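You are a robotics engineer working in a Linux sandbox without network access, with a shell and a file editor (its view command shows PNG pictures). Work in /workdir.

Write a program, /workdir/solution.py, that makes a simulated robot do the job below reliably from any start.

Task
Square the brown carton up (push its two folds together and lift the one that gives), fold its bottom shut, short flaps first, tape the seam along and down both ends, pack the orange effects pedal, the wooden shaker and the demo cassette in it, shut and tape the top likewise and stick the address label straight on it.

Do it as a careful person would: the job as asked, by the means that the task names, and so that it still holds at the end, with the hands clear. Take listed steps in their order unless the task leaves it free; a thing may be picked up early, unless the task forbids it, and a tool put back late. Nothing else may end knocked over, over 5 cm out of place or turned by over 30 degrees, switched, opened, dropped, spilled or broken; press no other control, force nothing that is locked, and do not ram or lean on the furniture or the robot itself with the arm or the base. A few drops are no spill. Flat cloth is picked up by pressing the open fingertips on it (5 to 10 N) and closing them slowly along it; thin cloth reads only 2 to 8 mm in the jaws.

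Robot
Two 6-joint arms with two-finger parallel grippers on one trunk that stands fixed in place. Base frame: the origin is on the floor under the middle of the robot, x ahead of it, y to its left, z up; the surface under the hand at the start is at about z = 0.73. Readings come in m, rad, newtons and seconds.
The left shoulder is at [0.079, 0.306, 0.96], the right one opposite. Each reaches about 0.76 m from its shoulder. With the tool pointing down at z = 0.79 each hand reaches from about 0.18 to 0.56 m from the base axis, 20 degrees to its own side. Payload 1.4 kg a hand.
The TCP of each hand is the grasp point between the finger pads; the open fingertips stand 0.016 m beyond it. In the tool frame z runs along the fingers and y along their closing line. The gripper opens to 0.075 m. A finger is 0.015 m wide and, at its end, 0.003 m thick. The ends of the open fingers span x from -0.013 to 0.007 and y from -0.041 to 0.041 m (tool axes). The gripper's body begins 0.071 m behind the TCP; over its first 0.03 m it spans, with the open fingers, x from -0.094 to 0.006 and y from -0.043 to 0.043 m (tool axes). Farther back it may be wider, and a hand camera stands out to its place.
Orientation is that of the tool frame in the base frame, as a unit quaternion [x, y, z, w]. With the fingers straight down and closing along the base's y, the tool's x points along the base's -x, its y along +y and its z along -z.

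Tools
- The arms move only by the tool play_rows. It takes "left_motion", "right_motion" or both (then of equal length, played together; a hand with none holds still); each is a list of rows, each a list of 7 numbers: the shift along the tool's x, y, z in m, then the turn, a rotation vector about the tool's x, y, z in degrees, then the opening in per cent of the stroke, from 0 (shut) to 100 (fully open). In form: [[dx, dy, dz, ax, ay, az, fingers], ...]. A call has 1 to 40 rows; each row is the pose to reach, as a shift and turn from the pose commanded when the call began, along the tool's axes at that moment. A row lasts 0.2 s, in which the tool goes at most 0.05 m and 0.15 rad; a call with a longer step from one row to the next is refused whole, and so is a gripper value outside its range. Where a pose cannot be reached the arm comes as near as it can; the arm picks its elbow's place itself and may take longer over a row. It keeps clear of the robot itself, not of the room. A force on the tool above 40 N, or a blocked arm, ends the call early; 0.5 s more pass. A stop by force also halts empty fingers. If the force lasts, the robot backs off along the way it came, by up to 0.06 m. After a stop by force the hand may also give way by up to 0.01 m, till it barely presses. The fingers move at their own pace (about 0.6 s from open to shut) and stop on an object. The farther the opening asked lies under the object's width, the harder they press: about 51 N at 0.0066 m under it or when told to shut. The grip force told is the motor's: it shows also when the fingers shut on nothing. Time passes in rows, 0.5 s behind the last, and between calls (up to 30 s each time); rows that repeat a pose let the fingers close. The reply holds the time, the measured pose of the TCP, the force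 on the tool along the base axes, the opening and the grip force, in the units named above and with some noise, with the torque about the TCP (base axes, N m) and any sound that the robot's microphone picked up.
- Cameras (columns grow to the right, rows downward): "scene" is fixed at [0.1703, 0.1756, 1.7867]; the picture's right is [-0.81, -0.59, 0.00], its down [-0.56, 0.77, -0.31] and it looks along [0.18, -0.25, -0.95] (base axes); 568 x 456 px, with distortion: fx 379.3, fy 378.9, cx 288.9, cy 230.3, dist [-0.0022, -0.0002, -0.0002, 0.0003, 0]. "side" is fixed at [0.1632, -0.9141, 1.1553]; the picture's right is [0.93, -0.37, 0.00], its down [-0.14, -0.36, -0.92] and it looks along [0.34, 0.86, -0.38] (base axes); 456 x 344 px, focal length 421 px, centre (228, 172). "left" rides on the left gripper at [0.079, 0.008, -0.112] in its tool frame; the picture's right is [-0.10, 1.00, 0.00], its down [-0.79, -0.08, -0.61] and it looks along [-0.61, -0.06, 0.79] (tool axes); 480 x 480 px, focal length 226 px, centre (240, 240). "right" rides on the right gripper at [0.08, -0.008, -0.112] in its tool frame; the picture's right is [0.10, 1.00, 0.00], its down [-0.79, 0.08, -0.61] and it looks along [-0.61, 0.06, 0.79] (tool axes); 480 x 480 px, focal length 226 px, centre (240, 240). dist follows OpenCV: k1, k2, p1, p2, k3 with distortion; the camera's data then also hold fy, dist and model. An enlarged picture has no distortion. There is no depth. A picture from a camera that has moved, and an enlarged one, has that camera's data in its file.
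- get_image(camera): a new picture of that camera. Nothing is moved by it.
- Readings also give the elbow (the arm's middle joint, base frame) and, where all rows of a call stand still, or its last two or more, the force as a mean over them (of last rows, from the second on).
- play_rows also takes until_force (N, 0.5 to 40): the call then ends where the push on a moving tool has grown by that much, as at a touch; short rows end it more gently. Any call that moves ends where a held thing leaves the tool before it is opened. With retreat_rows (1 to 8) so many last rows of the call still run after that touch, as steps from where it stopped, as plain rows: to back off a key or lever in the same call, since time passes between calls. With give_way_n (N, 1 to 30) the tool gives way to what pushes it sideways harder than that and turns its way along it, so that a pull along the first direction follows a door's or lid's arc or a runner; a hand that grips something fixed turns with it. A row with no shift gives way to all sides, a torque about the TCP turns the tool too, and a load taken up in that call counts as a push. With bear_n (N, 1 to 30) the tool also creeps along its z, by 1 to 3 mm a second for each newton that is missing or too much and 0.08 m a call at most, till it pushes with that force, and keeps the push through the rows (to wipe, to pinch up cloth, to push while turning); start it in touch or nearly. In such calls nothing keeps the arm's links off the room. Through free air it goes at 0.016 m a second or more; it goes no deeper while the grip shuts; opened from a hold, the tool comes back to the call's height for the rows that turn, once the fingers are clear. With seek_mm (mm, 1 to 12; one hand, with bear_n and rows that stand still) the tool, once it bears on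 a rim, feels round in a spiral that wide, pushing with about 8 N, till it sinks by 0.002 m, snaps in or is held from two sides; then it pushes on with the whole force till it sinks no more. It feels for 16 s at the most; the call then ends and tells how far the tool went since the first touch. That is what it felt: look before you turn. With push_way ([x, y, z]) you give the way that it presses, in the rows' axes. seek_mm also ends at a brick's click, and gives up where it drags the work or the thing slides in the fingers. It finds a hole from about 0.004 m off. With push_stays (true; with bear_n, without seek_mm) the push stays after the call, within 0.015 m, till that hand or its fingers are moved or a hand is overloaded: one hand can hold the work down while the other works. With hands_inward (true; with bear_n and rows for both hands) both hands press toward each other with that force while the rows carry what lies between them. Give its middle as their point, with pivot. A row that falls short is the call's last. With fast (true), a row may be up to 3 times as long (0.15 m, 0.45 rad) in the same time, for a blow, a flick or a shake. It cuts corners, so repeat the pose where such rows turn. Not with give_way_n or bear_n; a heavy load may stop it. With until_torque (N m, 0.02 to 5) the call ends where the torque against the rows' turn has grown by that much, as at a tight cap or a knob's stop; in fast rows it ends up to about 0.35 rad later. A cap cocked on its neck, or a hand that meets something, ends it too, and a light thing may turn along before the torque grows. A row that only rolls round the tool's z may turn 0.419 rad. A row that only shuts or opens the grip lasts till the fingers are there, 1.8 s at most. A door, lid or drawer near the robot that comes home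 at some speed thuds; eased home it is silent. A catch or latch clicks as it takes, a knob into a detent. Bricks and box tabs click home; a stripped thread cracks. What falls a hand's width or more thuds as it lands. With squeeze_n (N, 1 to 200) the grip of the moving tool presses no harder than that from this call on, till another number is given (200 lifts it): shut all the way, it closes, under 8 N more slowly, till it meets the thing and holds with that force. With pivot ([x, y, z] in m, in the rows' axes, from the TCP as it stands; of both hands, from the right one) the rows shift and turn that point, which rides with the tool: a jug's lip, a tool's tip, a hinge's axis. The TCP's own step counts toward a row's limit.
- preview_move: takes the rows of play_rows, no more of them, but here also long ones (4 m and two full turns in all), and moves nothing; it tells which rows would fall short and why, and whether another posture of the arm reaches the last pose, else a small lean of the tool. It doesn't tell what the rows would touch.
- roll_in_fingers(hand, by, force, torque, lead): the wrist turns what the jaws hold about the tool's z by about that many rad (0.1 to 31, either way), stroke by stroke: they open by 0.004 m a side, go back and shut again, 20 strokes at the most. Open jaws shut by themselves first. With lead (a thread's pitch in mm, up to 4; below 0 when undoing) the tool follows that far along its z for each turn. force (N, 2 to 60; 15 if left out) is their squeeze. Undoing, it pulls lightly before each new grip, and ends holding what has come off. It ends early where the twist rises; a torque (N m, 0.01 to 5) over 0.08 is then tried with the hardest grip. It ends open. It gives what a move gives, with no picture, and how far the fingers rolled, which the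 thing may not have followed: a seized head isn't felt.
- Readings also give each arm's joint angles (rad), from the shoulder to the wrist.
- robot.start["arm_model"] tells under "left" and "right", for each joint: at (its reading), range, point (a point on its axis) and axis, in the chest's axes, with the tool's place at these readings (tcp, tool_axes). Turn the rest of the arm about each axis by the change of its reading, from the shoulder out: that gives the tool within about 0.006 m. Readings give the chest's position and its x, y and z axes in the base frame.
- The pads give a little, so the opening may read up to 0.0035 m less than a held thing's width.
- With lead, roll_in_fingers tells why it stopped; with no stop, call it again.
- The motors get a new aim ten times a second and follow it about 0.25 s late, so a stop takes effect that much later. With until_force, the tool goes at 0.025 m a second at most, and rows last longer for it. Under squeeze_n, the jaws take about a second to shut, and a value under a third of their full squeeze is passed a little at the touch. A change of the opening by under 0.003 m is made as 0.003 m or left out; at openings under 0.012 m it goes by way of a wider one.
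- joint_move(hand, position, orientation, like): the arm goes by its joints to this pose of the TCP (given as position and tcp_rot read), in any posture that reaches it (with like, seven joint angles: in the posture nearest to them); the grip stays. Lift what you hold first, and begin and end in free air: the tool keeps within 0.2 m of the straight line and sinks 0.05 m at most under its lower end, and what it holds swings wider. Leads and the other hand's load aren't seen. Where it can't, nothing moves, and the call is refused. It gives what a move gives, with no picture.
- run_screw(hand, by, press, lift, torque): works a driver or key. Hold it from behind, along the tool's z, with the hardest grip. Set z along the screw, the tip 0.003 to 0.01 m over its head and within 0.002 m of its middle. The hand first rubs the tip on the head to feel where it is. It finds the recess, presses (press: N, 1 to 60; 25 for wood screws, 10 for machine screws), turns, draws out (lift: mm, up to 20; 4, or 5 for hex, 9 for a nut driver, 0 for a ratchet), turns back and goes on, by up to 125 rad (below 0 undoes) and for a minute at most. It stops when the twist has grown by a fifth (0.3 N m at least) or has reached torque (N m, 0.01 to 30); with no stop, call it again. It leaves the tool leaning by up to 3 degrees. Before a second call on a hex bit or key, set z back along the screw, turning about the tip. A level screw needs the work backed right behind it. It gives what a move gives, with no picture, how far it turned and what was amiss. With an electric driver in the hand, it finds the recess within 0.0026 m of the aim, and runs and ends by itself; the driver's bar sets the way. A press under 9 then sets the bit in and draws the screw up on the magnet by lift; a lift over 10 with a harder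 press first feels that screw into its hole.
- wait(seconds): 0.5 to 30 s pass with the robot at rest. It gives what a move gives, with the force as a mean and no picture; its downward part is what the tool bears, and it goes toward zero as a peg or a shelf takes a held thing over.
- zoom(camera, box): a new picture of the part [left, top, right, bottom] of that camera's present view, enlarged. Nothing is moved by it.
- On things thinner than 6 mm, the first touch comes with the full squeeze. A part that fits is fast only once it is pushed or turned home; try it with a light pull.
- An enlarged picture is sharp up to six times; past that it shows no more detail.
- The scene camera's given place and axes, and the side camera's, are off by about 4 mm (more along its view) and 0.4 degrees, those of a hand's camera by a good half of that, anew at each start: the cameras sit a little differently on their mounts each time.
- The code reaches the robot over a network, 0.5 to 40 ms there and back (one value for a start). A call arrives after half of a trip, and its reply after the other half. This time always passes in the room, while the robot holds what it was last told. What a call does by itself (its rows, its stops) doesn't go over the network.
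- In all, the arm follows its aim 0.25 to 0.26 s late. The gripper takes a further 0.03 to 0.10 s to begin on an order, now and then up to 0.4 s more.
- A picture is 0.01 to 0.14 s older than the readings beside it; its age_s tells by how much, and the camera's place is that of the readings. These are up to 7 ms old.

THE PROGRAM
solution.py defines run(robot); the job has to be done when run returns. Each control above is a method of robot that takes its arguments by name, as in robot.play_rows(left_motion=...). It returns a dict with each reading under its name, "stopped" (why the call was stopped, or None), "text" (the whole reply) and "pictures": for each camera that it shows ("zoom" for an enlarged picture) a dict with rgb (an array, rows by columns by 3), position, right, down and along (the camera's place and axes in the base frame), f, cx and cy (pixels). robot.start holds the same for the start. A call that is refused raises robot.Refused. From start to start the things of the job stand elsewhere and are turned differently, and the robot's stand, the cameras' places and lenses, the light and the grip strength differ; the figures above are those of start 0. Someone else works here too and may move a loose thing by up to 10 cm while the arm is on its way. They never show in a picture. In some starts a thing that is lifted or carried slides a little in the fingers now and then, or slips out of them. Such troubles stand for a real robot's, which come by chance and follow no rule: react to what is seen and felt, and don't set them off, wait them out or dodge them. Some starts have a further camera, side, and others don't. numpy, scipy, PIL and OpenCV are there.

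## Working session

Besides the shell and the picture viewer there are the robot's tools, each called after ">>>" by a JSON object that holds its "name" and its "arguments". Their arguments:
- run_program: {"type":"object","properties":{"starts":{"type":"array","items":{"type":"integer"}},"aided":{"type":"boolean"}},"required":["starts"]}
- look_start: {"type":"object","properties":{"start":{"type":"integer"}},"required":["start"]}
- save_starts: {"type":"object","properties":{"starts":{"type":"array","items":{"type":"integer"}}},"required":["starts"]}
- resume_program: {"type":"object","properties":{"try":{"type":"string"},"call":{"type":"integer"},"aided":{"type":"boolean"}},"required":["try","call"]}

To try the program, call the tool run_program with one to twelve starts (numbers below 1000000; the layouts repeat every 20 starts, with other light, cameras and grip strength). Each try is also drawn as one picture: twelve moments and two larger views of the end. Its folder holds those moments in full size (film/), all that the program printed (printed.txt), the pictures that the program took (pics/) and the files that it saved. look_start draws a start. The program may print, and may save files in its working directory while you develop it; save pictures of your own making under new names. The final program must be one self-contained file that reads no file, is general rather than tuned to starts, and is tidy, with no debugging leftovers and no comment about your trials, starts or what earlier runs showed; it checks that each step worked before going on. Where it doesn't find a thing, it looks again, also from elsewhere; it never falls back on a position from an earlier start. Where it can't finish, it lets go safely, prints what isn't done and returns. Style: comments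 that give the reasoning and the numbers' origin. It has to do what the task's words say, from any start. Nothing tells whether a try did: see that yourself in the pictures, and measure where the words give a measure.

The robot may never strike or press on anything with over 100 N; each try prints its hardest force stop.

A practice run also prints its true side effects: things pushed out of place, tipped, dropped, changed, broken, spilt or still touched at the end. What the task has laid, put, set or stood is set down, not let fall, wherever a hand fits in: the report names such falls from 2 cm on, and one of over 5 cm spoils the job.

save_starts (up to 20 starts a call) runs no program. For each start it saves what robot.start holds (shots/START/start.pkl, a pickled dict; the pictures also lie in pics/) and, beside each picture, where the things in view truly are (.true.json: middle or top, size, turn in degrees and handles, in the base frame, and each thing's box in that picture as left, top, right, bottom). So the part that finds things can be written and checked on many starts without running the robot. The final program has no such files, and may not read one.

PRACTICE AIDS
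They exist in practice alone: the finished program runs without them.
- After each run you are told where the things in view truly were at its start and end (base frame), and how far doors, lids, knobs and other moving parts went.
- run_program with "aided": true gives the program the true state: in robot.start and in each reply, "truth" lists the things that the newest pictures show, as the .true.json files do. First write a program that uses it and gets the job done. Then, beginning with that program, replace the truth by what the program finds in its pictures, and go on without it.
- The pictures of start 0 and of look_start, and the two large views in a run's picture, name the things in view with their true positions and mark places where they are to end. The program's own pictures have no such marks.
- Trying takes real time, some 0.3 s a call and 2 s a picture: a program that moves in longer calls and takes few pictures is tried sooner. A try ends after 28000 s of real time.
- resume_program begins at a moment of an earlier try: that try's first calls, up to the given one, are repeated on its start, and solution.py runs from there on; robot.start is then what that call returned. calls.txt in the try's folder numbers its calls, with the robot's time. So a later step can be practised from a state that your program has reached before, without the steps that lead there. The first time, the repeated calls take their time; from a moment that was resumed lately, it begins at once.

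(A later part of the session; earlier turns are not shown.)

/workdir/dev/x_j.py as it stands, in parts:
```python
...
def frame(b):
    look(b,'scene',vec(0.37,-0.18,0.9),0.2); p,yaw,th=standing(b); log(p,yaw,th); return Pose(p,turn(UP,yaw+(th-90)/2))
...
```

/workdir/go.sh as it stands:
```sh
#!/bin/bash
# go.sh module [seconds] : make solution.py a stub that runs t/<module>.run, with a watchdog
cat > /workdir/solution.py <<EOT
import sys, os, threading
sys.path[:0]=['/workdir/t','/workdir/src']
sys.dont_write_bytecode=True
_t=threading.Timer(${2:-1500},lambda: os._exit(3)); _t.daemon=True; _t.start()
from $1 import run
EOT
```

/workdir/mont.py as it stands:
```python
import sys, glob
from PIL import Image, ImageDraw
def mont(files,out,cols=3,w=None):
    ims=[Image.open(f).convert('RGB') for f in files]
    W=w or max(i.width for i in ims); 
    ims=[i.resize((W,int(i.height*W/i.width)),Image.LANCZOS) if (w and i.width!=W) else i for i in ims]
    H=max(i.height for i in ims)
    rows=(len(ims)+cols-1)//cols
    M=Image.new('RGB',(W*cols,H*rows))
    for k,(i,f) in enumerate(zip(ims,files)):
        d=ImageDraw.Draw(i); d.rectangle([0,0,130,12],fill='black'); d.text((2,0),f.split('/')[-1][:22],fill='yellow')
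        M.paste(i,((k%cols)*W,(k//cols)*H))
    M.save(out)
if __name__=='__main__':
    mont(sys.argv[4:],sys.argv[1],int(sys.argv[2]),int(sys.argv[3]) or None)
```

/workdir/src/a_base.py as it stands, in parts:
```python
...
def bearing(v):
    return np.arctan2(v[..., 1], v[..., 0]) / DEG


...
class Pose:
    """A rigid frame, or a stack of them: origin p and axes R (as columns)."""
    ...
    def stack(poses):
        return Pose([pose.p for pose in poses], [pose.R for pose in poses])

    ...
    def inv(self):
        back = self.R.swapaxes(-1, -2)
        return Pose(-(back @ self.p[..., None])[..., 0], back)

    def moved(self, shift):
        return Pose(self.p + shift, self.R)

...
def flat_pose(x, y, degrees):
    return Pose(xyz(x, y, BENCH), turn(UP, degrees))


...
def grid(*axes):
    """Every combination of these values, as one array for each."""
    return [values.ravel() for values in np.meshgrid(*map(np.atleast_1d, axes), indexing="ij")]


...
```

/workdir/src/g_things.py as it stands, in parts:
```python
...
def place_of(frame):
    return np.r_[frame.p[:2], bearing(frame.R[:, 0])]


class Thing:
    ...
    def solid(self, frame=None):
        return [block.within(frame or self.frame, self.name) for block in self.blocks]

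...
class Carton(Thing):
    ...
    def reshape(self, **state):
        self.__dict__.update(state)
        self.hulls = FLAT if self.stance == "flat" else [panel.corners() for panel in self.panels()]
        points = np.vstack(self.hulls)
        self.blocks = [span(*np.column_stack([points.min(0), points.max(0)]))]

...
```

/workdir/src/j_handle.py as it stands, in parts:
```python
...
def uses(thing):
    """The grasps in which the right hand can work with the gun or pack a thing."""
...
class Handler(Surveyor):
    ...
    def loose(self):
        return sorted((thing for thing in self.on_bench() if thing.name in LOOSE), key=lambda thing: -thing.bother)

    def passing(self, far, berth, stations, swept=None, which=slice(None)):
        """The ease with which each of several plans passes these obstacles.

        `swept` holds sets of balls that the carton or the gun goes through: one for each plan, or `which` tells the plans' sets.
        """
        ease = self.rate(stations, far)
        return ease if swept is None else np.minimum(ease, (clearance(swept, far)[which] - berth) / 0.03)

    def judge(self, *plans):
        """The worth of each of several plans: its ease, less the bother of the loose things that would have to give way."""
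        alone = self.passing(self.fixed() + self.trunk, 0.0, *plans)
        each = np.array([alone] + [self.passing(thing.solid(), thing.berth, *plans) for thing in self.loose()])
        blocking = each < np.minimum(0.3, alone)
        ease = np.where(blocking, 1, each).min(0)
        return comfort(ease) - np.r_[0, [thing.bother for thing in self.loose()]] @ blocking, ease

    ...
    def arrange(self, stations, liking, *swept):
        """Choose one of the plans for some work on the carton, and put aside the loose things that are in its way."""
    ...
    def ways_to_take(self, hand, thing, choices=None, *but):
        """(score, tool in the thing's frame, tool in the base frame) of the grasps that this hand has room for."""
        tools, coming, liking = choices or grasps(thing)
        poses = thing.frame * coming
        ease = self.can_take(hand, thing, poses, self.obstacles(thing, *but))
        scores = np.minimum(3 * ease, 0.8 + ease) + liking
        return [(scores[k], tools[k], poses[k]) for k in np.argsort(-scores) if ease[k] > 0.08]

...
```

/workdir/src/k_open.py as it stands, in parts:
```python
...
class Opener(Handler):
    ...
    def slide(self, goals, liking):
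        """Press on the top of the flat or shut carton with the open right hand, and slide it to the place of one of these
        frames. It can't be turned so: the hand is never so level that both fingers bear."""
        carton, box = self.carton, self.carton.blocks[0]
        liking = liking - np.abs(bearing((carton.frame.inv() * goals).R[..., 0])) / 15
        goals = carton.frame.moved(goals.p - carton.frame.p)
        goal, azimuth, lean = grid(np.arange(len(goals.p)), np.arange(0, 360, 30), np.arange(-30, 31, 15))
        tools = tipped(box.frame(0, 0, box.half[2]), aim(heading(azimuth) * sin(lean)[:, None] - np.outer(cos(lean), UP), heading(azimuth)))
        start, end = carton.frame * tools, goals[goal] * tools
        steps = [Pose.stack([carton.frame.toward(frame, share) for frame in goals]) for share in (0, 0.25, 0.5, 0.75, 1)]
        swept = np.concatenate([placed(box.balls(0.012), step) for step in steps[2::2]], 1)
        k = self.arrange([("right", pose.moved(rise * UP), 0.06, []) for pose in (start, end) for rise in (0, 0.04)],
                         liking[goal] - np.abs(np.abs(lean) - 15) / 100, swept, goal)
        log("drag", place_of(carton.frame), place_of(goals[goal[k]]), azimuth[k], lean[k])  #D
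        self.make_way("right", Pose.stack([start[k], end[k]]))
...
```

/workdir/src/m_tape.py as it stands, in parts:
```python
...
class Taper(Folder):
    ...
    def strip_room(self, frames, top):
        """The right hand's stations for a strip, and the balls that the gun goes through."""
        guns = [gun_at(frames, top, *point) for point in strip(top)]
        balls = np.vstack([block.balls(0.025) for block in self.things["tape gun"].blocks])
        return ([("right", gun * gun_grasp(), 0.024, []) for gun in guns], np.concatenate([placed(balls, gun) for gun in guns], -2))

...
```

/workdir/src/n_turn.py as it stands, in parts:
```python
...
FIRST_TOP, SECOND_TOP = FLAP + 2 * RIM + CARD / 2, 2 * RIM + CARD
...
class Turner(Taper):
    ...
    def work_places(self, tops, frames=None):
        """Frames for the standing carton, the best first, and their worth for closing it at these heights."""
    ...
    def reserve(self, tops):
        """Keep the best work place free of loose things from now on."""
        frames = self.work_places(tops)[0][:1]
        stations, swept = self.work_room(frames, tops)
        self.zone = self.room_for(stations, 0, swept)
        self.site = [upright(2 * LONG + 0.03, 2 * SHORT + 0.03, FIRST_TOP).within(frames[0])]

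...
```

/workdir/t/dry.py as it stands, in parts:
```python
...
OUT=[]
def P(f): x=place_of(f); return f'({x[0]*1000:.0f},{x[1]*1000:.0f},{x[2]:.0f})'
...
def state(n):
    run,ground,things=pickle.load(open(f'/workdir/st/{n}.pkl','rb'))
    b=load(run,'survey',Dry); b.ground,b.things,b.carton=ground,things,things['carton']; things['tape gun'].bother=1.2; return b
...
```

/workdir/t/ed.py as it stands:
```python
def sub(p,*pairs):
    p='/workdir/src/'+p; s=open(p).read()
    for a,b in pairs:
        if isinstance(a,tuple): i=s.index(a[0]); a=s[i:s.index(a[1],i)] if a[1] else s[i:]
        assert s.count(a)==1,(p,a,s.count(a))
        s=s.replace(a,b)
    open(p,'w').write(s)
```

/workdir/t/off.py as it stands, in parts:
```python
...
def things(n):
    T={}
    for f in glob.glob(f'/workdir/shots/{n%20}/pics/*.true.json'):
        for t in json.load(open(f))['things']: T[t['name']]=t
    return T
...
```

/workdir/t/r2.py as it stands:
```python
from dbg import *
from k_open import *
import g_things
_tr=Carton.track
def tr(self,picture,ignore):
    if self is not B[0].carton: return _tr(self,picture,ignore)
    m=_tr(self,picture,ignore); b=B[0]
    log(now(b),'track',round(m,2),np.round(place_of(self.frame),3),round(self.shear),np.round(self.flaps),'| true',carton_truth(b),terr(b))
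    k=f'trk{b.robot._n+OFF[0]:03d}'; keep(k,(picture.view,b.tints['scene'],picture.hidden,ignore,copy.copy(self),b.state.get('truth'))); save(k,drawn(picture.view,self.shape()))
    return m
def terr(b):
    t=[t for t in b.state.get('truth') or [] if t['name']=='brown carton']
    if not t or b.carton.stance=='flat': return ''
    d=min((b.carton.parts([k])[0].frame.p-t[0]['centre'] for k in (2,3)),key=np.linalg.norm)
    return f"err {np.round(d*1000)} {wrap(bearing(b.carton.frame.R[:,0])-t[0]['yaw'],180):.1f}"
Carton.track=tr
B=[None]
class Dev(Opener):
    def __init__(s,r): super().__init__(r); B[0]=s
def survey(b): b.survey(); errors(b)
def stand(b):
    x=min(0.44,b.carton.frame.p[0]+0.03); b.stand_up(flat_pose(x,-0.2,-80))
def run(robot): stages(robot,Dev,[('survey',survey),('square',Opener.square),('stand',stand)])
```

View /workdir/runs/104_start43/film.png

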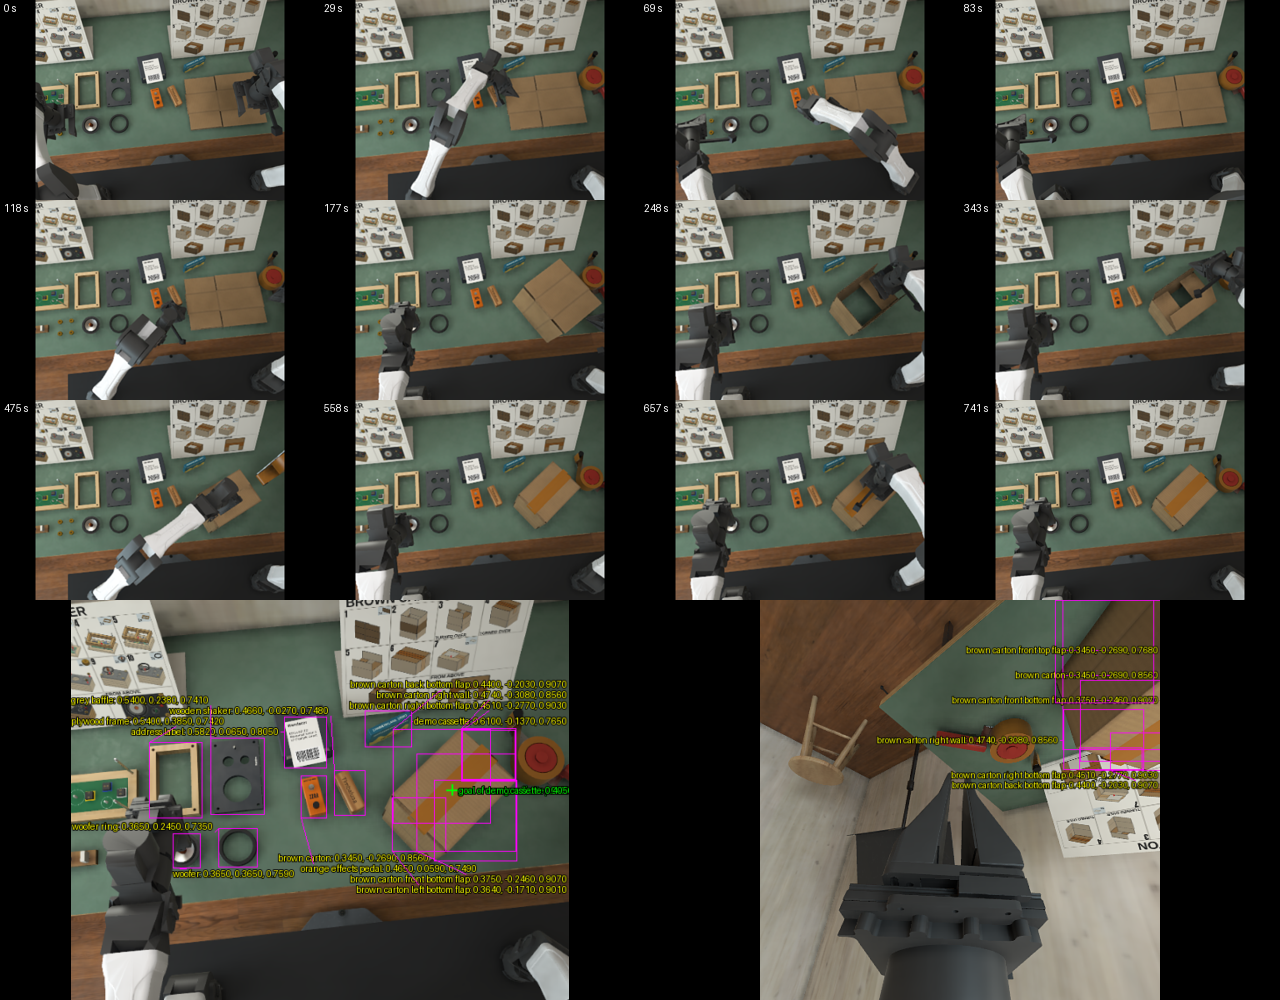

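```bash
cd /workdir; cat src/m_tape.py; sed -n 1,75p src/n_turn.py
```

```text
from l_fold import *

ROLLER, ROLLER_RADIUS = vec(0.1415, -0.05, 0.029), 0.012  # the roller's middle, in the gun's frame
END = LONG + CARD / 2 + ROLLER_RADIUS  # from the carton's middle to that of a roller on an end wall
LEG = 0.062  # how far down the ends the roller goes; the tape stops about 15 mm short of that
STICK = 6.0  # N on the roller: the tape sticks where it is rolled on with about 4, and the joints' friction takes up to 2
ANCHOR = 13.0  # N on the carton's top keep it from sliding under that, at a friction of 0.3 both above and below
SIDE = {"left": -1, "right": 1}


def strip(top):
    """The roller's place along the seam and over the top, and the gun's pitch, at the turning points of a strip.

    The tape wraps the roller on one side only, so the gun has to pitch forward as it goes round the carton. On a high
    carton it pitches further, which keeps its handle under the left arm. At 39 degrees its blade meets the last wall.
    """
    return ((-END - 0.02, -0.055, -10), (-END, 0.012, -10), (0.04, 0.012, 25),
            (END, 0.012, np.interp(top, (0.105, 0.179), (62, 78))), (END, -LEG, 50), (END, -LEG, 33), (END + 0.03, -LEG, 45))


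def gun_at(frame, top, along, up, pitch):
    """The gun's frame with its roller over the seam, which it follows from right to left."""
    return frame * Pose((-along, 0, top + up), aim(vec(0, -1, 0), vec(sin(pitch), 0, -cos(pitch)))) * Pose(-ROLLER)


def leaning(azimuth, lean, roll):
    """Tool axes that lean from straight down toward an azimuth; at roll 0 the camera is underneath."""
    return aim(heading(azimuth) * sin(lean)[..., None] - UP * cos(lean)[..., None], -UP) @ turn(UP, roll)


def holding(frame, top, lean, yaw=0.0):
    """The open left hand with one fingertip on each long flap."""
    return frame * tipped(xyz(-0.03, 0, top), leaning(yaw + 0 * lean, lean, 0))


def least_gap(some, others):
    """The gap between two sets of balls, for each of a stack of them."""
    if len(some) > 40:
        return in_parts(least_gap, some, others, size=40)
    a, b = some[..., :3], others[..., :3]
    square = dot(a, a)[..., None] + dot(b, b)[..., None, :] - 2 * a @ b.swapaxes(-1, -2)
    return (np.sqrt(np.abs(square)) - some[..., 3, None] - others[..., None, :, 3]).min((-1, -2))


def tape_contrast(picture, middles, across):
    """How much redder and how much lighter a strip is at these points than beside it; 1 is the least that tape shows.

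    Tape goes 0.7 of the step from card's colour to its roll's (0.2 in deep shade), or shines where it mirrors a lamp.
    Bare card differs by under 0.05 in both. Places that the robot hides are left out.
    """
    pixels = picture.view.pixel((middles[:, None] + np.outer((-0.012, 0.012, -0.042, 0.042), across)).reshape(-1, 3))
    tint, light = log_colour(picture.view.rgb)
    step = vec(*TINTS["tape"]) - TINTS["card"]
    images = (tint @ step / (step @ step) / 0.12, light / 0.12)
    contrast = np.column_stack([sample(image, pixels).reshape(-1, 4) @ vec(1, 1, -1, -1) / 2 for image in images])
    log("tape", np.round(contrast.T, 1).tolist())  #D
    return contrast[sample(picture.hidden * 1.0, pixels).reshape(-1, 4).max(1) == 0]


class Taper(Folder):
    """Tapes the seam with the tape gun."""

    tape_look = None  # the contrast of the taped seam in the scene camera

    def strip_room(self, frames, top):
        """The right hand's stations for a strip, and the balls that the gun goes through."""
        guns = [gun_at(frames, top, *point) for point in strip(top)]
        balls = np.vstack([block.balls(0.025) for block in self.things["tape gun"].blocks])
        return ([("right", gun * gun_grasp(), 0.024, []) for gun in guns], np.concatenate([placed(balls, gun) for gun in guns], -2))

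    def last_turn(self, frames, top):
        """The gun's frames on its way round the left end, and the right hand's commands for them."""
        guns = [gun_at(frames, top, *point) for point in strip(top)[3:6]]
        return guns, [self.arm["right"].pushing(gun * gun_grasp(), (GUN_WEIGHT * UP, gun(GUN_MIDDLE)), (force, gun(ROLLER)))
                      for gun, force in zip(guns, (-STICK * UP, STICK * frames.R[..., 0], STICK * frames.R[..., 0]))]

    def anchors(self, frames, top, styles):
        """For each style and frame: the left hand pressing on the far flap, past the gun at the left end; and its ease."""
        left, (guns, commands) = self.arm["left"], self.last_turn(frames, top)
        balls = np.vstack([block.balls(0.02) for block in self.things["tape gun"].blocks])
        swept = np.concatenate([placed(balls, gun) for gun in guns], -2)
        passing = np.concatenate([self.guard("right", command) for command in commands], -2)
        lid = span((-LONG, LONG), (-SHORT, SHORT), (0, top))
        poses, eases = [], []
        for along, *angles in zip(*styles):
            tool = tipped(vec(-along, 0.046, top), leaning(*angles))
            pose = frames * tool
            room = np.minimum(least_gap(arm_balls(left, left.solve(pose)[0], hand_balls(0.0))[:, 16:], swept),
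                              least_gap(self.guard("left", self.pressing("left", pose, -ANCHOR * UP)), passing) - 0.005)
            poses.append(pose)
            # Pressed down near its corner, the carton would swing round that.
            eases.append(np.minimum(self.ease("left", pose, self.fixed(), (), 0.0), room / 0.03) - 10 * max(along - 0.06, 0)
                         - (clearance(placed(hand_balls(0.0)[8:], tool), [lid]) < 0.001))
        return Pose.stack(poses), np.array(eases)

    def anchor(self, top):
        """Pin the carton down with the left hand and pull against the roller's push, where the robot lets the gun go by."""
        frame = self.carton.frame
        styles = grid((0.03, 0.045, 0.06, 0.075, 0.09), np.arange(-60, -14, 15), (55, 65), np.arange(-90, 1, 30))
        poses, eases = self.anchors(Pose.stack([frame]), top, styles)
        for k in np.argsort(-eases[:, 0])[[0, 1, 2, 4, 7, 11, 16, 22]]:
            pose = poses[k, 0]
            command = self.pressing("left", pose, -ANCHOR * UP - 2.5 * frame.R[:, 0])
            log("anchor", np.round(eases[k], 2), np.array(styles)[:, k])  #D
            self.travel("left", pose.moved(0.025 * UP), self.obstacles())
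            if self.allowed({"left": [command] * 4, "right": [self.cmd["right"]] + self.last_turn(frame, top)[1]}):
                return self.move({"left": [pose, command]}, speed=0.08, hold=1)
        self.park("left", self.obstacles())

    def seal(self):
        """Tape the seam, and once more if there are bare places."""
        strips = 0
        while not (self.carton.flaps.min() == 90 and self.taped()):
            strips += 1
            if strips > 4:
                raise Failed("the tape does not cover the seam")
            try:
                self.tape()
            except Slipped:
                self.lift_off("left")
                self.lost("right")
            self.track()

    def seam_contrast(self):
        seam = self.carton.frame(xyz(np.linspace(-0.097, 0.097, 17), 0, self.carton.top()))
        across = self.carton.frame.R[:, 1]
        sides = np.vstack([seam + 0.045 * across, seam - 0.045 * across])
        self.clear_view(sides, self.obstacles())
        return tape_contrast(self.look("scene", sides), seam, across)

    def taped(self):
        """Whether there is tape on the whole seam, and 40 mm down both ends."""
        frame, seam = self.carton.frame, self.seam_contrast()
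        self.tape_look, shown = np.median(seam, 0), list(seam)
        for hand, side in SIDE.items():
            leg = frame(xyz(side * (LONG + CARD / 2), 0, self.carton.top() - vec(0.034, 0.04, 0.046)))
            self.face(hand, leg.mean(0), side * frame.R[:, 0])
            # An end may lie in deep shade, where a third of the contrast has to do; the mean takes the grain out.
            contrast = tape_contrast(self.look(hand), leg, frame.R[:, 1])
            shown += [3 * contrast.mean(0)] if len(contrast) else []
            self.park(hand, self.obstacles(), np.vstack(self.carton.shape()))
        return all(np.abs(contrast).max() > 1 for contrast in shown)

    def tape(self):
        carton = self.carton
        top = carton.top()
        stations, swept = self.strip_room(Pose.stack([carton.frame]), top)
        self.arrange(stations, 0.0, swept)
        self.park("left", self.obstacles())
        self.fetch(self.things["tape gun"], uses(self.things["tape gun"]))
        rest, tool = self.last_seen, self.held["right"][1]
        self.travel("right", self.bearing_load("right", gun_at(carton.frame, top, -END - 0.04, 0, -10) * tool), self.obstacles(), 0.15)
        self.check_hold("right")
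        self.hold_shut(top)
        self.first_end(top)
        # The tape keeps the flaps shut from here on, and the roller's own pressure keeps the carton in its place.
        carton.reshape(flaps=np.full(4, 90.0), colours=("card", "tape"))
        self.lift_off("left", -0.5 * carton.frame.R[:, 0])
        self.move({"left": [0.0]})
        self.park("left", self.obstacles() + [Cloud("gun", swept[0])])
        self.second_end(top)
        self.lift_off("left")
        self.park("left", self.obstacles(), np.vstack(carton.shape()))
        self.put("right", rest)

    def hold_shut(self, top):
        """Press both long flaps down with the left hand, which also keeps the carton from sliding under the roller.

        Each flap takes 6.5 N near its edge. The less the hand leans, the harder it can press.
        """
        carton = self.carton
        lean, yaw = grid(np.arange(20, 66, 5), np.arange(-30, 31, 10))
        poses = holding(carton.frame, top, lean, yaw)
        ease = self.rate([("left", poses.moved(rise * UP), 0.06, [carton.body()]) for rise in (0, 0.08)], self.obstacles(carton)[1:])
        pose = poses[int((np.minimum(5 * ease, 1) - np.abs(yaw) / 100 - lean / 30).argmax())]
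        log("holder", round(ease.max(), 2), np.round(pose.R[:, 2] @ carton.frame.R, 2))  #D
        push = 0.25 * carton.frame.R[:, 0] - UP
        self.reach("left", pose.moved(0.08 * UP), 0.06)
        self.move({"left": [pose.moved(0.045 * UP), self.pressing("left", pose.moved(0.02 * UP), 8 * push), 0.04]}, speed=0.06, hold=2)
        log("flaps hold it up", np.round(1000 * (self.tip("left")[2] - BENCH - top)), np.round(carton.flaps))  #D
        lag = LAG
        for _ in range(5):
            # A hand that the flaps still hold up lags by that much more; one that is taken for blocked stops pressing.
            high = max(self.tip("left")[2] - BENCH - top, 0)
            if self.move({"left": self.pressing("left", pose.moved(high * UP), 16 * push, lag)}, speed=0.04, hold=2):
                lag -= 0.008
            elif high < 0.005:
                break
        if not -0.015 < self.tip("left")[2] - BENCH - top < 0.012:
            self.lift_off("left")
            raise Failed("the flaps can't be held shut")
        peek(self, f"held {carton.frame.inv()(self.tip('left'))} {self.force('left')}")  #D

    def roller(self, top):
        """Where the roller is: along the seam, and over the top."""
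        x, _, z = self.carton.frame.inv()((self.pose("right") * self.held["right"][1].inv())(ROLLER))
        return -x, z - top

    def roll(self, top, along, up, pitch, forward=0.0, down=0.0, hold=1):
        """Bring the roller to a place and have it push there with these forces; returns where it has got to."""
        frame, tool = self.carton.frame, self.held["right"][1]
        gun = gun_at(frame, top, along, up, pitch)
        command = self.bearing_load("right", gun * tool, (-forward * frame.R[:, 0] - down * UP, gun(ROLLER)))
        self.move({"right": command}, speed=0.04, spin=15, hold=hold)
        self.check_hold("right")
        log(now(self), "roll", np.round([along * 1000, up * 1000, pitch, forward, down]), np.round(1000 * frame.inv()((self.pose("right") * tool.inv())(ROLLER)) * (-1, 1, 1) - (0, 0, 1000 * top)), np.round((self.force("right") + 4.3 * UP) @ frame.R))  #D
        return self.roller(top)

    def first_end(self, top):
        """Roll the tape up the right end and onto the top."""
        self.roll(top, *strip(top)[0])
        # Where the roller meets the wall tells where the carton is, as the gun lies in the hand.
        wall = -END
        self.carton.frame *= Pose((wall - self.roll(top, wall + 0.002, -LEG, -10, 2.5, hold=2)[0], 0, 0))
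        slid = 0.0
        for up, force in ((-LEG, STICK + 1.5), (0, STICK + 0.5)):  # the tape's end has to take hold
            # The wall and the arm give 3 mm; more than that is the carton sliding on.
            more = max(self.roll(top, wall, up, -10, force)[0] - wall - 0.007, 0)
            self.carton.frame, slid = self.carton.frame * Pose((-more, 0, 0)), slid + more
        peek(self, "leg", self.carton.frame(LONG, 0, top - 0.03), 0.09)  #D
        # Under pressure the roller would snap over the edge and run on loose, so it is set down anew just behind it.
        self.roll(top, wall, 0.004, -10, 0, hold=0)
        for along in wall + vec(0.02, 0.025, 0.03):
            self.roll(top, along - 0.008, 0.024, -10, hold=0)
            self.roll(top, along, 0.018, -10, hold=0)
            level = self.roll(top, along, ROLLER_RADIUS, -10, 0.1, STICK + 1)[1]
            if level > 0.003:
                break
        else:
            level = ROLLER_RADIUS  # with the tape stuck on, the only way out is to go on and cut it
        self.roll(top, max(-0.04 - slid, along), level, -8, 0.6, STICK + 1, hold=2)
        peek(self, "first end", self.carton.frame(LONG, 0, top - 0.03), 0.09)  #D

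    def second_end(self, top):
        """Roll on along the seam and down the left end, and cut the tape."""
        level, steep, u = self.roller(top)[1], strip(top)[3][2], self.carton.frame.R[:, 0]
        for along, pitch in ((0.02, 15), (0.05, 35), (0.07, 55), (0.085, steep)):
            along, level = self.roll(top, along, level, pitch, 0.6, STICK + 1, hold=2)
        peek(self, "top")  #D
        self.anchor(top)
        peek(self, f"anchor {self.carton.frame.inv()(self.tip('left'))} {self.force('left')}")  #D
        for along in np.arange(along + 0.006, END + 0.015, 0.006):
            wall, up = self.roll(top, along, level, steep, 0.6, STICK if along < LONG else 4)
            if up < level - 0.008:
                break
        wall = max(wall, END - 0.006)
        level -= ROLLER_RADIUS
        wall = self.roll(top, wall, level - 0.009, steep, -1.5)[0]
        for down, pitch in ((0.009, steep), (0.035, (steep + 50) / 2), (LEG, 50)):
            self.roll(top, wall, level - down, pitch, -STICK, 0.6)
        peek(self, f"second end {self.carton.frame.inv()(self.tip('left'))} {self.force('left')}")  #D
        wall, up = self.roller(top)
        for pitch in (42, 33):
            self.roll(top, wall, up, pitch, -3, hold=2)
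        self.roll(top, wall + 0.035, up, 45)
        peek(self, "cut")  #D
from m_tape import *

# The carton's height with the one end shut, and then with both.
FIRST_TOP, SECOND_TOP = FLAP + 2 * RIM + CARD / 2, 2 * RIM + CARD
# Held between two fingertips under its centre of gravity and a little in front of it, the carton swings over when lifted,
# and hangs 40 to 65 degrees short of upright. Their way from there (ahead, up, the left hand's roll): up, rolling to help
# it on; down till its edge is on the bench; and ahead, round that edge.
SWING = ((0, 0, 20), (0, 0.02, 20), (0, 0.045, 15), (-0.005, 0.065, 5), (-0.01, 0.065, -20),
         (-0.015, 0.04, -20), (0.005, 0.042, -20), (0.025, 0.038, -20), (0.035, 0.02, -20), (0.04, -0.004, -20))
PIVOT = vec(0, -0.026, 0.089)
SWING_ROOM = span((-0.108, 0.108), (-0.165, 0.105), (0.02, 0.27))
SLAB = span((-0.108, 0.108), (-0.2, 0.115), (-0.05, 0.3))  # between the planes of its end walls: no place for the arms then


class Turner(Taper):
    """Chooses where the carton is worked on, brings it there and turns it over."""

    def work_room(self, frames, tops):
        """The stations that matter most for the choice of a work place, and the balls swept there."""
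        stations, swept = [], [placed(self.footprint().balls(0.02), frames)]
        for top in tops:
            own, balls = self.strip_room(frames, top)
            stations += own + [("left", holding(frames, top + rise, 42), 0.06, []) for rise in (0, 0.08)]
            swept.append(balls)
        if FIRST_TOP in tops:
            swept.append(placed(SWING_ROOM.balls(0.02), frames))
        return stations, np.concatenate(swept, -2)

    @staticmethod
    def footprint():
        return upright(2 * LONG + CARD, 2 * SHORT + 0.02, FIRST_TOP)

    def work_places(self, tops, frames=None):
        """Frames for the standing carton, the best first, and their worth for closing it at these heights."""
        frames = frames or flat_pose(*grid(np.arange(0.38, 0.53, 0.02), np.arange(-0.32, -0.07, 0.02), np.arange(-70, -45, 4)))
        worth, ease = self.judge(*self.work_room(frames, tops))
        worth += 15 * np.minimum(self.ground.depth(frames(self.footprint().corners()[::2] * 0.8)).min(-1), 0)
        # Of equally good places, those in the middle of what the arms can do leave the most room for error.
        worth -= 2 * np.linalg.norm(frames.p[:, :2] - (0.45, -0.2), axis=1) + np.abs(bearing(frames.R[..., 0]) + 57) / 100
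        order = np.argsort(-worth)[:300]
        frames, worth, ease = frames[order], worth[order], ease[order]
        styles = np.array([(0.06, -45, 65, -60), (0.06, -45, 65, -30), (0.03, -45, 65, -60), (0.085, -45, 65, -45), (0.085, -30, 65, -30)], float).T
        more = [self.anchors(frames, top, styles)[1].max(0) for top in tops]
        if FIRST_TOP in tops:
            more.append(self.swing_ease(frames) + 0.1)
        worth += comfort(np.min([ease] + more, 0)) - comfort(ease)
        order = np.argsort(-worth)[:24]
        log("places", np.round(place_of(frames[order[0]]), 3), np.round(worth[order[[0, -1]]], 2))  #D
        return frames[order], worth[order]

    def reserve(self, tops):
        """Keep the best work place free of loose things from now on."""
        frames = self.work_places(tops)[0][:1]
        stations, swept = self.work_room(frames, tops)
        self.zone = self.room_for(stations, 0, swept)
        self.site = [upright(2 * LONG + 0.03, 2 * SHORT + 0.03, FIRST_TOP).within(frames[0])]

    def bring_to_work(self, tops):
        """Slide the carton back if it has strayed to where the gun can't follow it."""
        for _ in range(3):
            here = self.work_places(tops, Pose.stack([self.carton.frame]))[1][0]
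            frames, worth = self.work_places(tops)
            if here > min(worth[0] - 0.35, 0.9):
                return
            self.drag(frames, worth)

    def turn_over(self):
        """Turn the carton from its open end onto the taped one."""
        carton = self.carton
        for pivot in PIVOT - np.outer((0, 0.004, 0.01, 0.018), (0, 1, 0)):
            if not carton.sealed:
                self.swing(pivot)
                self.track("lying")
            self.stand((SECOND_TOP,))
            # The two ends have the same outline; only the tape tells them apart.
```

```bash
cd /workdir; ls runs/104_start43/pics/*.png | tail -32 | xargs -n1 basename | tr '\n' ' '; awk 'NR>=290' runs/104_start43/calls.txt | cut -c1-60 | awk '{printf "%s | ", $0} END{print ""}' | cut -c1-3500
```

```text
174_zoom.png 199_zoom.png 201_zoom.png 202_zoom.png 230_zoom.png 250_zoom.png 265_zoom.png 276_zoom.png 282_right.png 294_zoom.png 295_zoom.png 298_right.png 303_right.png 357_zoom.png 358_zoom.png 362_left.png 367_right.png 374_zoom.png 381_zoom.png 382_zoom.png 386_left.png 392_right.png 398_zoom.png 406_zoom.png 407_zoom.png 411_left.png 416_right.png 423_zoom.png 431_zoom.png 432_zoom.png 436_left.png 442_right.png 290 512.9 s play_rows | 291 516.0 s play_rows | 292 519.5 s play_rows | 293 519.6 s preview_move | 294 521.9 s play_rows | 295 522.8 s play_rows | 296 523.7 s play_rows | 297 524.6 s play_rows | 298 525.8 s play_rows | 299 527.3 s play_rows | 300 528.7 s play_rows | 301 530.4 s play_rows | 302 532.1 s play_rows | 303 535.5 s play_rows | 304 537.2 s play_rows | 305 540.3 s play_rows | 306 542.8 s play_rows | 307 546.0 s play_rows | 308 554.9 s play_rows | 309 556.4 s play_rows | 310 557.6 s play_rows | 311 558.5 s play_rows | 312 559.4 s play_rows | 313 561.1 s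 play_rows | 314 562.6 s play_rows | 315 564.0 s play_rows | 316 564.0 s zoom | 317 564.2 s zoom | 318 565.9 s play_rows | 319 570.1 s play_rows | 320 571.1 s wait | 321 571.1 s get_image | 322 575.8 s play_rows | 323 577.7 s play_rows | 324 579.6 s play_rows | 325 580.6 s wait | 326 580.6 s get_image | 327 585.6 s play_rows | 328 588.0 s play_rows | 329 588.7 s play_rows | 330 591.0 s play_rows | 331 592.8 s play_rows | 332 592.8 s zoom | 333 600.0 s play_rows | 334 601.1 s play_rows | 335 603.4 s play_rows | 336 605.5 s play_rows | 337 607.3 s play_rows | 338 609.2 s play_rows | 339 609.2 s zoom | 340 609.4 s zoom | 341 611.3 s play_rows | 342 616.2 s play_rows | 343 617.2 s wait | 344 617.2 s get_image | 345 622.5 s play_rows | 346 624.3 s play_rows | 347 629.6 s play_rows | 348 630.7 s wait | 349 630.7 s get_image | 350 634.9 s play_rows | 351 637.2 s play_rows | 352 638.4 s play_rows | 353 640.7 s play_rows | 354 642.2 s play_rows | 355 642.2 s zoom | 356 649.6 s play_rows | 357 650.8 s play_rows | 358 653.1 s play_rows | 359 655.0 s play_rows | 360 656.5 s play_rows | 361 658.5 s play_rows | 362 658.5 s zoom | 363 658.7 s zoom | 364 660.5 s play_rows | 365 665.7 s play_rows | 366 666.7 s wait | 367 666.7 s get_image | 368 672.2 s play_rows | 369 674.0 s play_rows | 370 679.4 s play_rows | 371 680.4 s wait | 372 680.4 s get_image | 373 684.6 s play_rows | 374 687.0 s play_rows | 375 687.9 s play_rows | 376 690.2 s play_rows | 377 691.8 s play_rows | 378 691.8 s zoom | 379 698.9 s play_rows | 380 699.9 s play_rows | 381 702.2 s play_rows | 382 703.3 s play_rows | 383 705.2 s play_rows | 384 706.7 s play_rows | 385 708.7 s play_rows | 386 708.7 s zoom | 387 708.9 s zoom | 388 710.7 s play_rows | 389 716.4 s play_rows | 390 717.4 s wait | 391 717.4 s get_image | 392 722.0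 s play_rows | 393 723.9 s play_rows | 394 729.2 s play_rows | 395 730.2 s wait | 396 730.3 s get_image | 397 734.5 s play_rows | 398 736.6 s play_rows | 399 737.5 s play_rows | 400 739.9 s play_rows | 401 741.4 s play_rows | 
```

```bash
cd /workdir; P=runs/104_start43/pics; python3 mont.py v/a.png 3 420 $P/358_zoom.png $P/362_left.png $P/367_right.png $P/382_zoom.png $P/386_left.png $P/392_right.png
```

```text
(no output)
```

View /workdir/v/a.png

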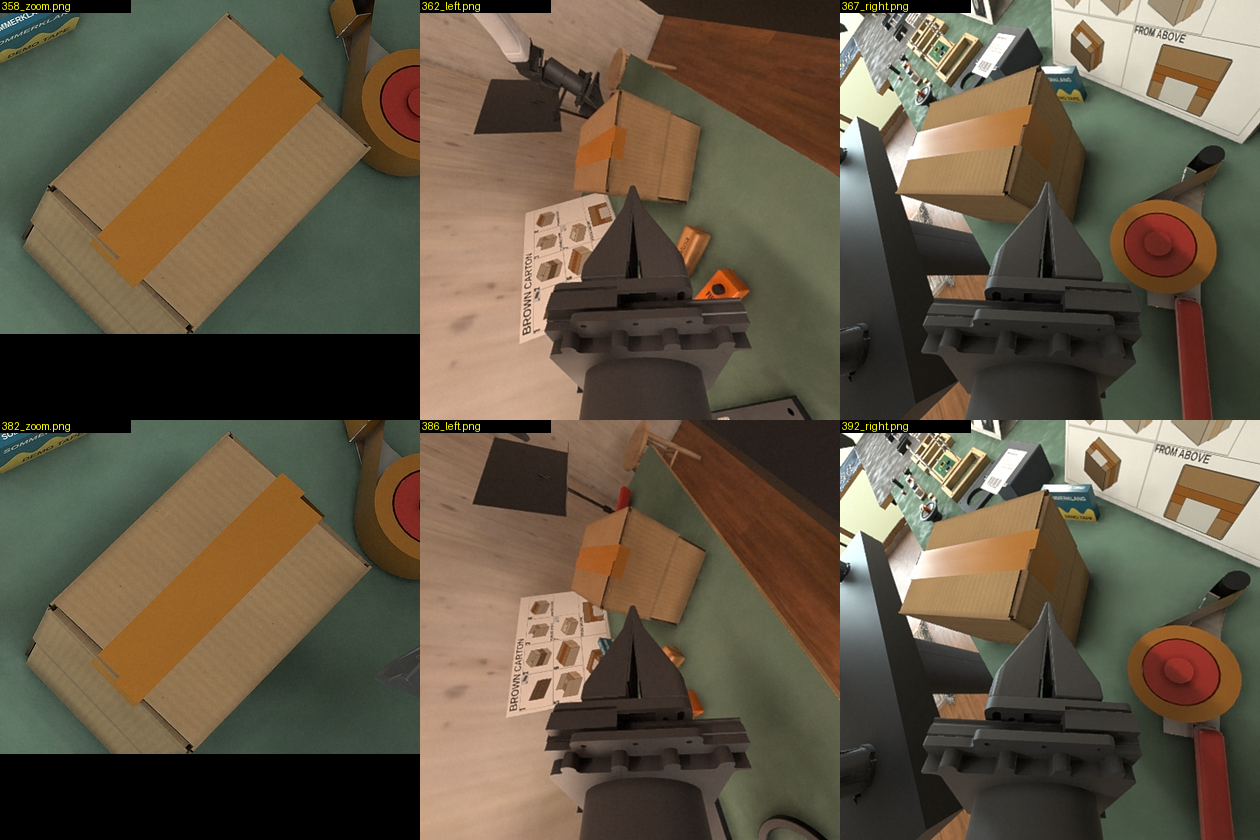

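```bash
cd /workdir/t; sed -n 60,100p dry.py; cat > p20.py <<'EOF'
import os; os.environ['V']='1'
from dry import *
b=state(3); b.noise=np.random.default_rng(0); b.nz=0; b.lie=0
print({k:P(t.frame) for k,t in b.things.items()})
c=b.carton; c.frame=flat_pose(0.405,-0.222,-52); c.reshape(stance='standing',shear=88,flaps=np.full(4,90.),folded=4)
b.reserve((FIRST_TOP,SECOND_TOP))
top=c.top()
st,sw=b.strip_room(Pose.stack([c.frame]),top)
print(b.judge(st,sw))
for t in b.loose(): print(t.name,b.passing(t.solid(),t.berth,st,sw))
g=b.things['tape gun']
print(len(b.ways_to_take('right',g)),len(b.ways_to_take('right',g,uses(g))))
try: b.arrange(st,0.0,sw)
except Exception as e: print(e)
print(OUT)
EOF
python3 p20.py
```

```text
    k=min(r,key=r.get); return f'{hand[0]}:{k}{r[k]:.2f}'
_arr=Handler.arrange
def arr(s,stations,liking,*sw):
    worth,ease=s.judge(stations,*sw); k=int((worth+liking).argmax())
    if ease[k]<0.15: OUT.append('{'+' '.join(why(s,h,p[k],w,n) for h,p,w,n in stations)+('' if not sw else ' swept '+str(min((round(float(clearance(sw[0][sw[1][k] if sw[1:] else k],[o]))/0.03,2),o.name) for o in s.fixed()+s.trunk)))+'}')
    return _arr(s,stations,liking,*sw)
Handler.arrange=arr
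_tv=Mover.travel
def tv(s,hand,goal,obstacles,speed=0.24):
    try: return _tv(s,hand,goal,obstacles,speed)
    except Failed:
        for p in (s.cmd[hand],goal):
            q,m=s.arm[hand].solve(p); B=arm_balls(s.arm[hand],q,s.carried(hand))
            r=sorted((round(1000*float(clearance(B,[o]))),o.name) for o in list(obstacles)+s.trunk+[s.other(hand)])
            OUT.append(f'<{np.round(q,1)} m{m:.2f} {r[:2]} core {1000*s.body_gap(hand,q):.0f}>')
        raise
Mover.travel=tv
TAGS='survey square stand close1 seal1 turn pedal shaker cassette close2 seal2 label tidy'.split()
def dry(n,seed=0,upto=None):
    b=state(n)
    if b is None: return
    b.noise=np.random.default_rng(seed); b.nz=seed>0; b.lie=seed%3==2; t=time.time(); OUT.clear(); ok=True
    if V: print({k:P(v.frame) for k,v in b.things.items()})
    for tag,(_,step) in list(zip(TAGS,b.steps()))[1:]:
        if tag==upto: return b
        m=len(OUT)
        if V: print('  ',tag)
        try:
            e=b.attempt(step)
            if e: raise e
        except Exception as e:
            OUT.append('FAILED '+' '.join(f.name for f in traceback.extract_tb(e.__traceback__)[-4:])+': '+str(e)); ok=False
            if V: traceback.print_exc()
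        if tag in('stand','turn') or not ok: OUT.append('@'+P(b.carton.frame))
        if len(OUT)>m: OUT.insert(m,'|'+tag)
        if not ok: break
    print(f'{n}:{seed} {"ok" if ok else "BAD"} {time.time()-t:.0f}s {resource.getrusage(0).ru_maxrss//1024}MB',*OUT,flush=True)
    return b
def one(a): dry(*map(int,a.split(':')))
if __name__=='__main__':
    from multiprocessing import Pool
{'carton': '(423,-184,-90)', 'effects pedal': '(463,57,9)', 'cassette': '(612,-137,116)', 'tape gun': '(468,-513,13)', 'label': '(580,63,7)', 'shaker': '(465,-28,19)'}
     places [  0.4   -0.22 -62.  ] [1.07 0.25]
(array([-1.8663]), array([-0.4666]))
tape gun [-0.4666]
effects pedal [-0.4666]
cassette [-0.4666]
shaker [-0.4666]
4 0
     arrange 0 -0.47 -1.87 [1.0, 1.0, 0.56, -0.47, 1.0, 0.94, 0.89]
there is no room for the hands
["{r:joint41.27 r:joint41.32 r:pedestal.13:0.56 r:mast.11:-0.47 r:mast.11:1.13 r:pedestal.13:0.94 r:mast.11:0.89 swept (3.33, 'label')}", '[arr -0.47]']
```

```bash
cd /workdir; sed -n 75,140p src/n_turn.py; grep -n "drag\|work_places" src/*.py; cat t/r6.py | head -70
```

```text
            # The two ends have the same outline; only the tape tells them apart.
            if np.linalg.norm(np.median(self.seam_contrast(), 0) - self.tape_look) > 0.6 * np.linalg.norm(self.tape_look):
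                self.reserve((SECOND_TOP,))
                return self.bring_to_work((SECOND_TOP,))
            carton.reshape(sealed=False, flaps=np.full(4, 90.0))
        raise Failed("the carton does not turn over")

    def stand(self, tops):
        for _ in range(3):
            if self.carton.stance == "lying":
                self.stand_up(*self.work_places(tops))
        if self.carton.stance == "lying":
            raise Failed("the carton does not stand up")

    @staticmethod
    def swinging(hand, frame, axes, k, gap=0.0, pivot=PIVOT):
        """A hand with its fingertips at an end wall, at stage k of the swing; its axes are given in the carton's frame."""
        ahead, up, roll = SWING[k]
        return frame * tipped(pivot + vec(SIDE[hand] * (LONG + CARD / 2 + gap), ahead, up), axes @ turn(UP, roll * (hand == "left")))

    def swing_stations(self, hand, frame, axes):
        return [(hand, self.swinging(hand, frame, axes, k, gap), 0.0, []) for k, gap in ((0, 0.03), (0, 0), (4, 0), (-1, 0.02))]

    def swing_ease(self, frames):
        """For each frame: the ease of the right hand, which has to reach round the carton to turn it over."""
        arm, eases = self.arm["right"], []
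        for style in vec((135, 50, 45), (135, 60, -165), (120, 70, 165), (135, 40, -150)):
            stations = self.swing_stations("right", frames, leaning(*style))
            links = arm_balls(arm, arm.solve(stations[1][1])[0], np.zeros((0, 4)))
            links[..., :3] = (links[..., :3] - frames.p[:, None]) @ frames.R
            eases.append(np.minimum(self.rate(stations, self.fixed()), clearance(links, [SLAB]) / 0.025))
        return np.max(eases, 0)

    def swing(self, pivot):
        carton = self.carton
        frame, u = carton.frame, carton.frame.R[:, 0]
        axes = {}
        for h in HANDS:
            some = turn(vec(0, 1, 0), SIDE[h] * 90) @ orientations(60)
            axes[h] = some[self.styles_for(lambda _, i: [(*station[:3], [SLAB.within(frame)]) for station in self.swing_stations(h, frame, some[i])],
                                           1, 0.5 * np.abs(some[:, 0, 2]))]
        self.arrange([station for h in HANDS for station in self.swing_stations(h, frame, axes[h])], 0.0,
                     placed(SWING_ROOM.balls(0.02), frame)[None])
        log("swing", [np.round(axes[h][0, :, 2], 2) for h in HANDS])  #D

        def tool(hand, k, gap=0.0):
            return self.swinging(hand, frame, axes[hand][0], k, gap, pivot)

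        def squeezing(hand, k, force=6.5):
            """Enough to bear the carton's 1 N, and too little to keep it from swinging."""
            return self.pressing(hand, tool(hand, k), -SIDE[hand] * force * u + 0.5 * UP)

        for h in HANDS:
            self.reach(h, tool(h, 1, 0.03), 0.0)
        self.move({h: [tool(h, 0, 0.012), squeezing(h, 0, 2), squeezing(h, 0)] for h in HANDS}, speed=0.04, hold=2)
        peek(self, "swing " + " ".join(f"{np.round(1000 * frame.inv()(self.tip(h)))} {np.round(self.force(h) @ frame.R)}" for h in HANDS))  #D
        self.move({h: [squeezing(h, k) for k in range(1, 5)] for h in HANDS}, speed=0.04, spin=20, hold=4)
        peek(self, "hangs")  #D
        self.move({h: [squeezing(h, k) for k in range(5, len(SWING))] for h in HANDS}, speed=0.03, hold=2)
        peek(self, "down")  #D
        self.move({h: [tool(h, -1), tool(h, -2, 0.03)] for h in HANDS}, speed=0.05)
        carton.frame = frame * Pose((0, 2 * pivot[1] + SWING[-1][0], 0))
        carton.reshape(sealed=True, shear=89.0, flaps=np.zeros(4), folded=0)  # the shut flaps have squared it
        for h in HANDS:
            self.park(h, self.obstacles(), np.vstack(carton.shape()))
src/k_open.py:87:        log("drag", place_of(carton.frame), place_of(goals[goal[k]]), azimuth[k], lean[k])  #D
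src/l_fold.py:219:    def drag(self, goals, liking):
src/l_fold.py:232:        log("drag", place_of(carton.frame), place_of(goals[goal[k]]), style[k])  #D
src/n_turn.py:33:    def work_places(self, tops, frames=None):
src/n_turn.py:53:        frames = self.work_places(tops)[0][:1]
src/n_turn.py:61:            here = self.work_places(tops, Pose.stack([self.carton.frame]))[1][0]
src/n_turn.py:62:            frames, worth = self.work_places(tops)
src/n_turn.py:65:            self.drag(frames, worth)
src/n_turn.py:85:                self.stand_up(*self.work_places(tops))
src/o_pack.py:45:        self.drag(frames[order], worth[order])
src/o_pack.py:53:        # The arm's errors are taken out while the thing still hangs free; once it touches, it would drag the carton along.
src/p_label.py:87:        # Rubbing would drag the light carton along, so it is dabbed.
src/q_job.py:66:                        self.drag(*self.work_places((carton.top(),)))
from r2 import *
from o_pack import *
class Dev(Packer):
    def __init__(s,r): super().__init__(r); B[0]=s
T1,T2=FIRST_TOP,SECOND_TOP
def square(b): b.reserve((T1,T2)); b.square(); errors(b)
def inside(b,tag):
    c=b.carton
    b.face('right',c.frame(0,-0.01,0.02),UP); p=b.look('right'); save('in_'+tag,p.view.rgb); keep('in_'+tag,(p,c.frame,b.state.get('truth')))
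    log('inside',*[f"{t['name'][-6:]} {np.round(1000*c.frame.inv()(np.array(t['centre'])))} {round(wrap(t['yaw']-bearing(c.frame.R[:,0]),180))} {t['tilt']}" for t in b.state['truth'] if any(k in t['name'] for k in ('pedal','shaker','cassette'))])
def pk(name):
    def f(b): b.pack(b.things[name]); inside(b,name[:3]); b.track()
    return f
def turnover(b): b.turn_over(); b.reserve((T2,)); b.bring_to_work((T2,))
def close(T):
    def f(b): b.close(); b.bring_to_work((T,))
    return f
STEPS=[('survey',survey),('square',square),('stand',lambda b:b.stand((T1,T2))),('close1',close(T1)),('seal1',Dev.seal),('turn',turnover),
 ('pedal',pk('effects pedal')),('shaker',pk('shaker')),('cassette',pk('cassette')),('close2',close(T2)),('seal2',Dev.seal)]
def run(robot): stages(robot,Dev,STEPS)
```

```bash
cd /workdir/t; cat > /tmp/e1.py <<'EOF'
from ed import sub
sub('k_open.py',
('''and slide it to the place of one of these
        frames. It can't be turned so: the hand is never so level that both fingers bear."""
        carton, box = self.carton, self.carton.blocks[0]
        liking = liking - np.abs(bearing((carton.frame.inv() * goals).R[..., 0])) / 15
        goals = carton.frame.moved(goals.p - carton.frame.p)
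''','''and slide it to one of these frames.

        It can't be turned so: the hand is never so level that both fingers bear.
        """
        carton, box = self.carton, self.carton.blocks[0]
'''))
sub('n_turn.py',
("""        frames = frames or flat_pose(*grid(np.arange(0.38, 0.53, 0.02), np.arange(-0.32, -0.07, 0.02), np.arange(-70, -45, 4)))
""","""        taped = self.carton.stance == "standing" and self.carton.flaps.min() == 90  # then it can only be slid straight
        step, bearings = (0.01, place_of(self.carton.frame)[2:]) if taped else (0.02, np.arange(-70, -45, 4))
        frames = frames or flat_pose(*grid(np.arange(0.38, 0.53, step), np.arange(-0.32, -0.07, step), bearings))
"""))
EOF
PYTHONPATH=. python3 /tmp/e1.py; cat > p20.py <<'EOF'
from dry import *
def f(n):
    b=state(n); b.noise=np.random.default_rng(0); b.nz=0; b.lie=0
    c=b.carton; out=[]
    for top,sealed in ((FIRST_TOP,False),(SECOND_TOP,True)):
      for be in (-74,-66,-52,-46):
        c.frame=flat_pose(0.405,-0.222,be); c.reshape(stance='standing',shear=88,flaps=np.full(4,90.),folded=4,sealed=sealed)
        fr,w=b.work_places((top,)); e=b.judge(*b.strip_room(fr[:1],top))[1][0]
        out.append(f'{P(fr[0])}{e:.1f}')
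    print(n,*out,flush=True)
from multiprocessing import Pool
Pool(2).map(f,[3,6,11,13,16,0])
EOF
python3 p20.py
```

```text
6 (380,-240,-74)0.4 (380,-230,-66)0.3 (450,-130,-52)0.4 (450,-140,-46)0.1 (380,-280,-74)0.7 (390,-210,-66)0.5 (410,-210,-52)0.4 (450,-200,-46)0.8
3 (380,-250,-74)0.4 (380,-230,-66)0.5 (450,-170,-52)0.7 (450,-150,-46)0.3 (380,-260,-74)0.4 (400,-240,-66)0.7 (450,-220,-52)0.8 (470,-210,-46)0.7
13 (380,-240,-74)0.4 (380,-230,-66)0.3 (430,-210,-52)0.2 (440,-190,-46)0.0 (380,-240,-74)0.5 (390,-240,-66)0.5 (440,-210,-52)0.9 (440,-190,-46)0.7
11 (380,-240,-74)0.4 (380,-230,-66)0.4 (440,-200,-52)0.6 (440,-190,-46)0.0 (380,-240,-74)0.6 (390,-240,-66)0.5 (450,-210,-52)0.9 (440,-200,-46)0.6
0 (380,-210,-74)0.6 (380,-220,-66)0.3 (450,-160,-52)0.5 (470,-90,-46)0.4 (380,-250,-74)0.8 (390,-220,-66)0.5 (450,-210,-52)0.9 (450,-210,-46)0.6
16 (380,-240,-74)0.4 (380,-240,-66)0.3 (410,-230,-52)-0.3 (420,-210,-46)-0.7 (380,-260,-74)0.7 (390,-270,-66)0.5 (420,-250,-52)0.5 (420,-230,-46)0.2
```

```bash
cd /workdir; cp solution.py built_104.py; ./go.sh r7 6000
```

```text
(no output)
```

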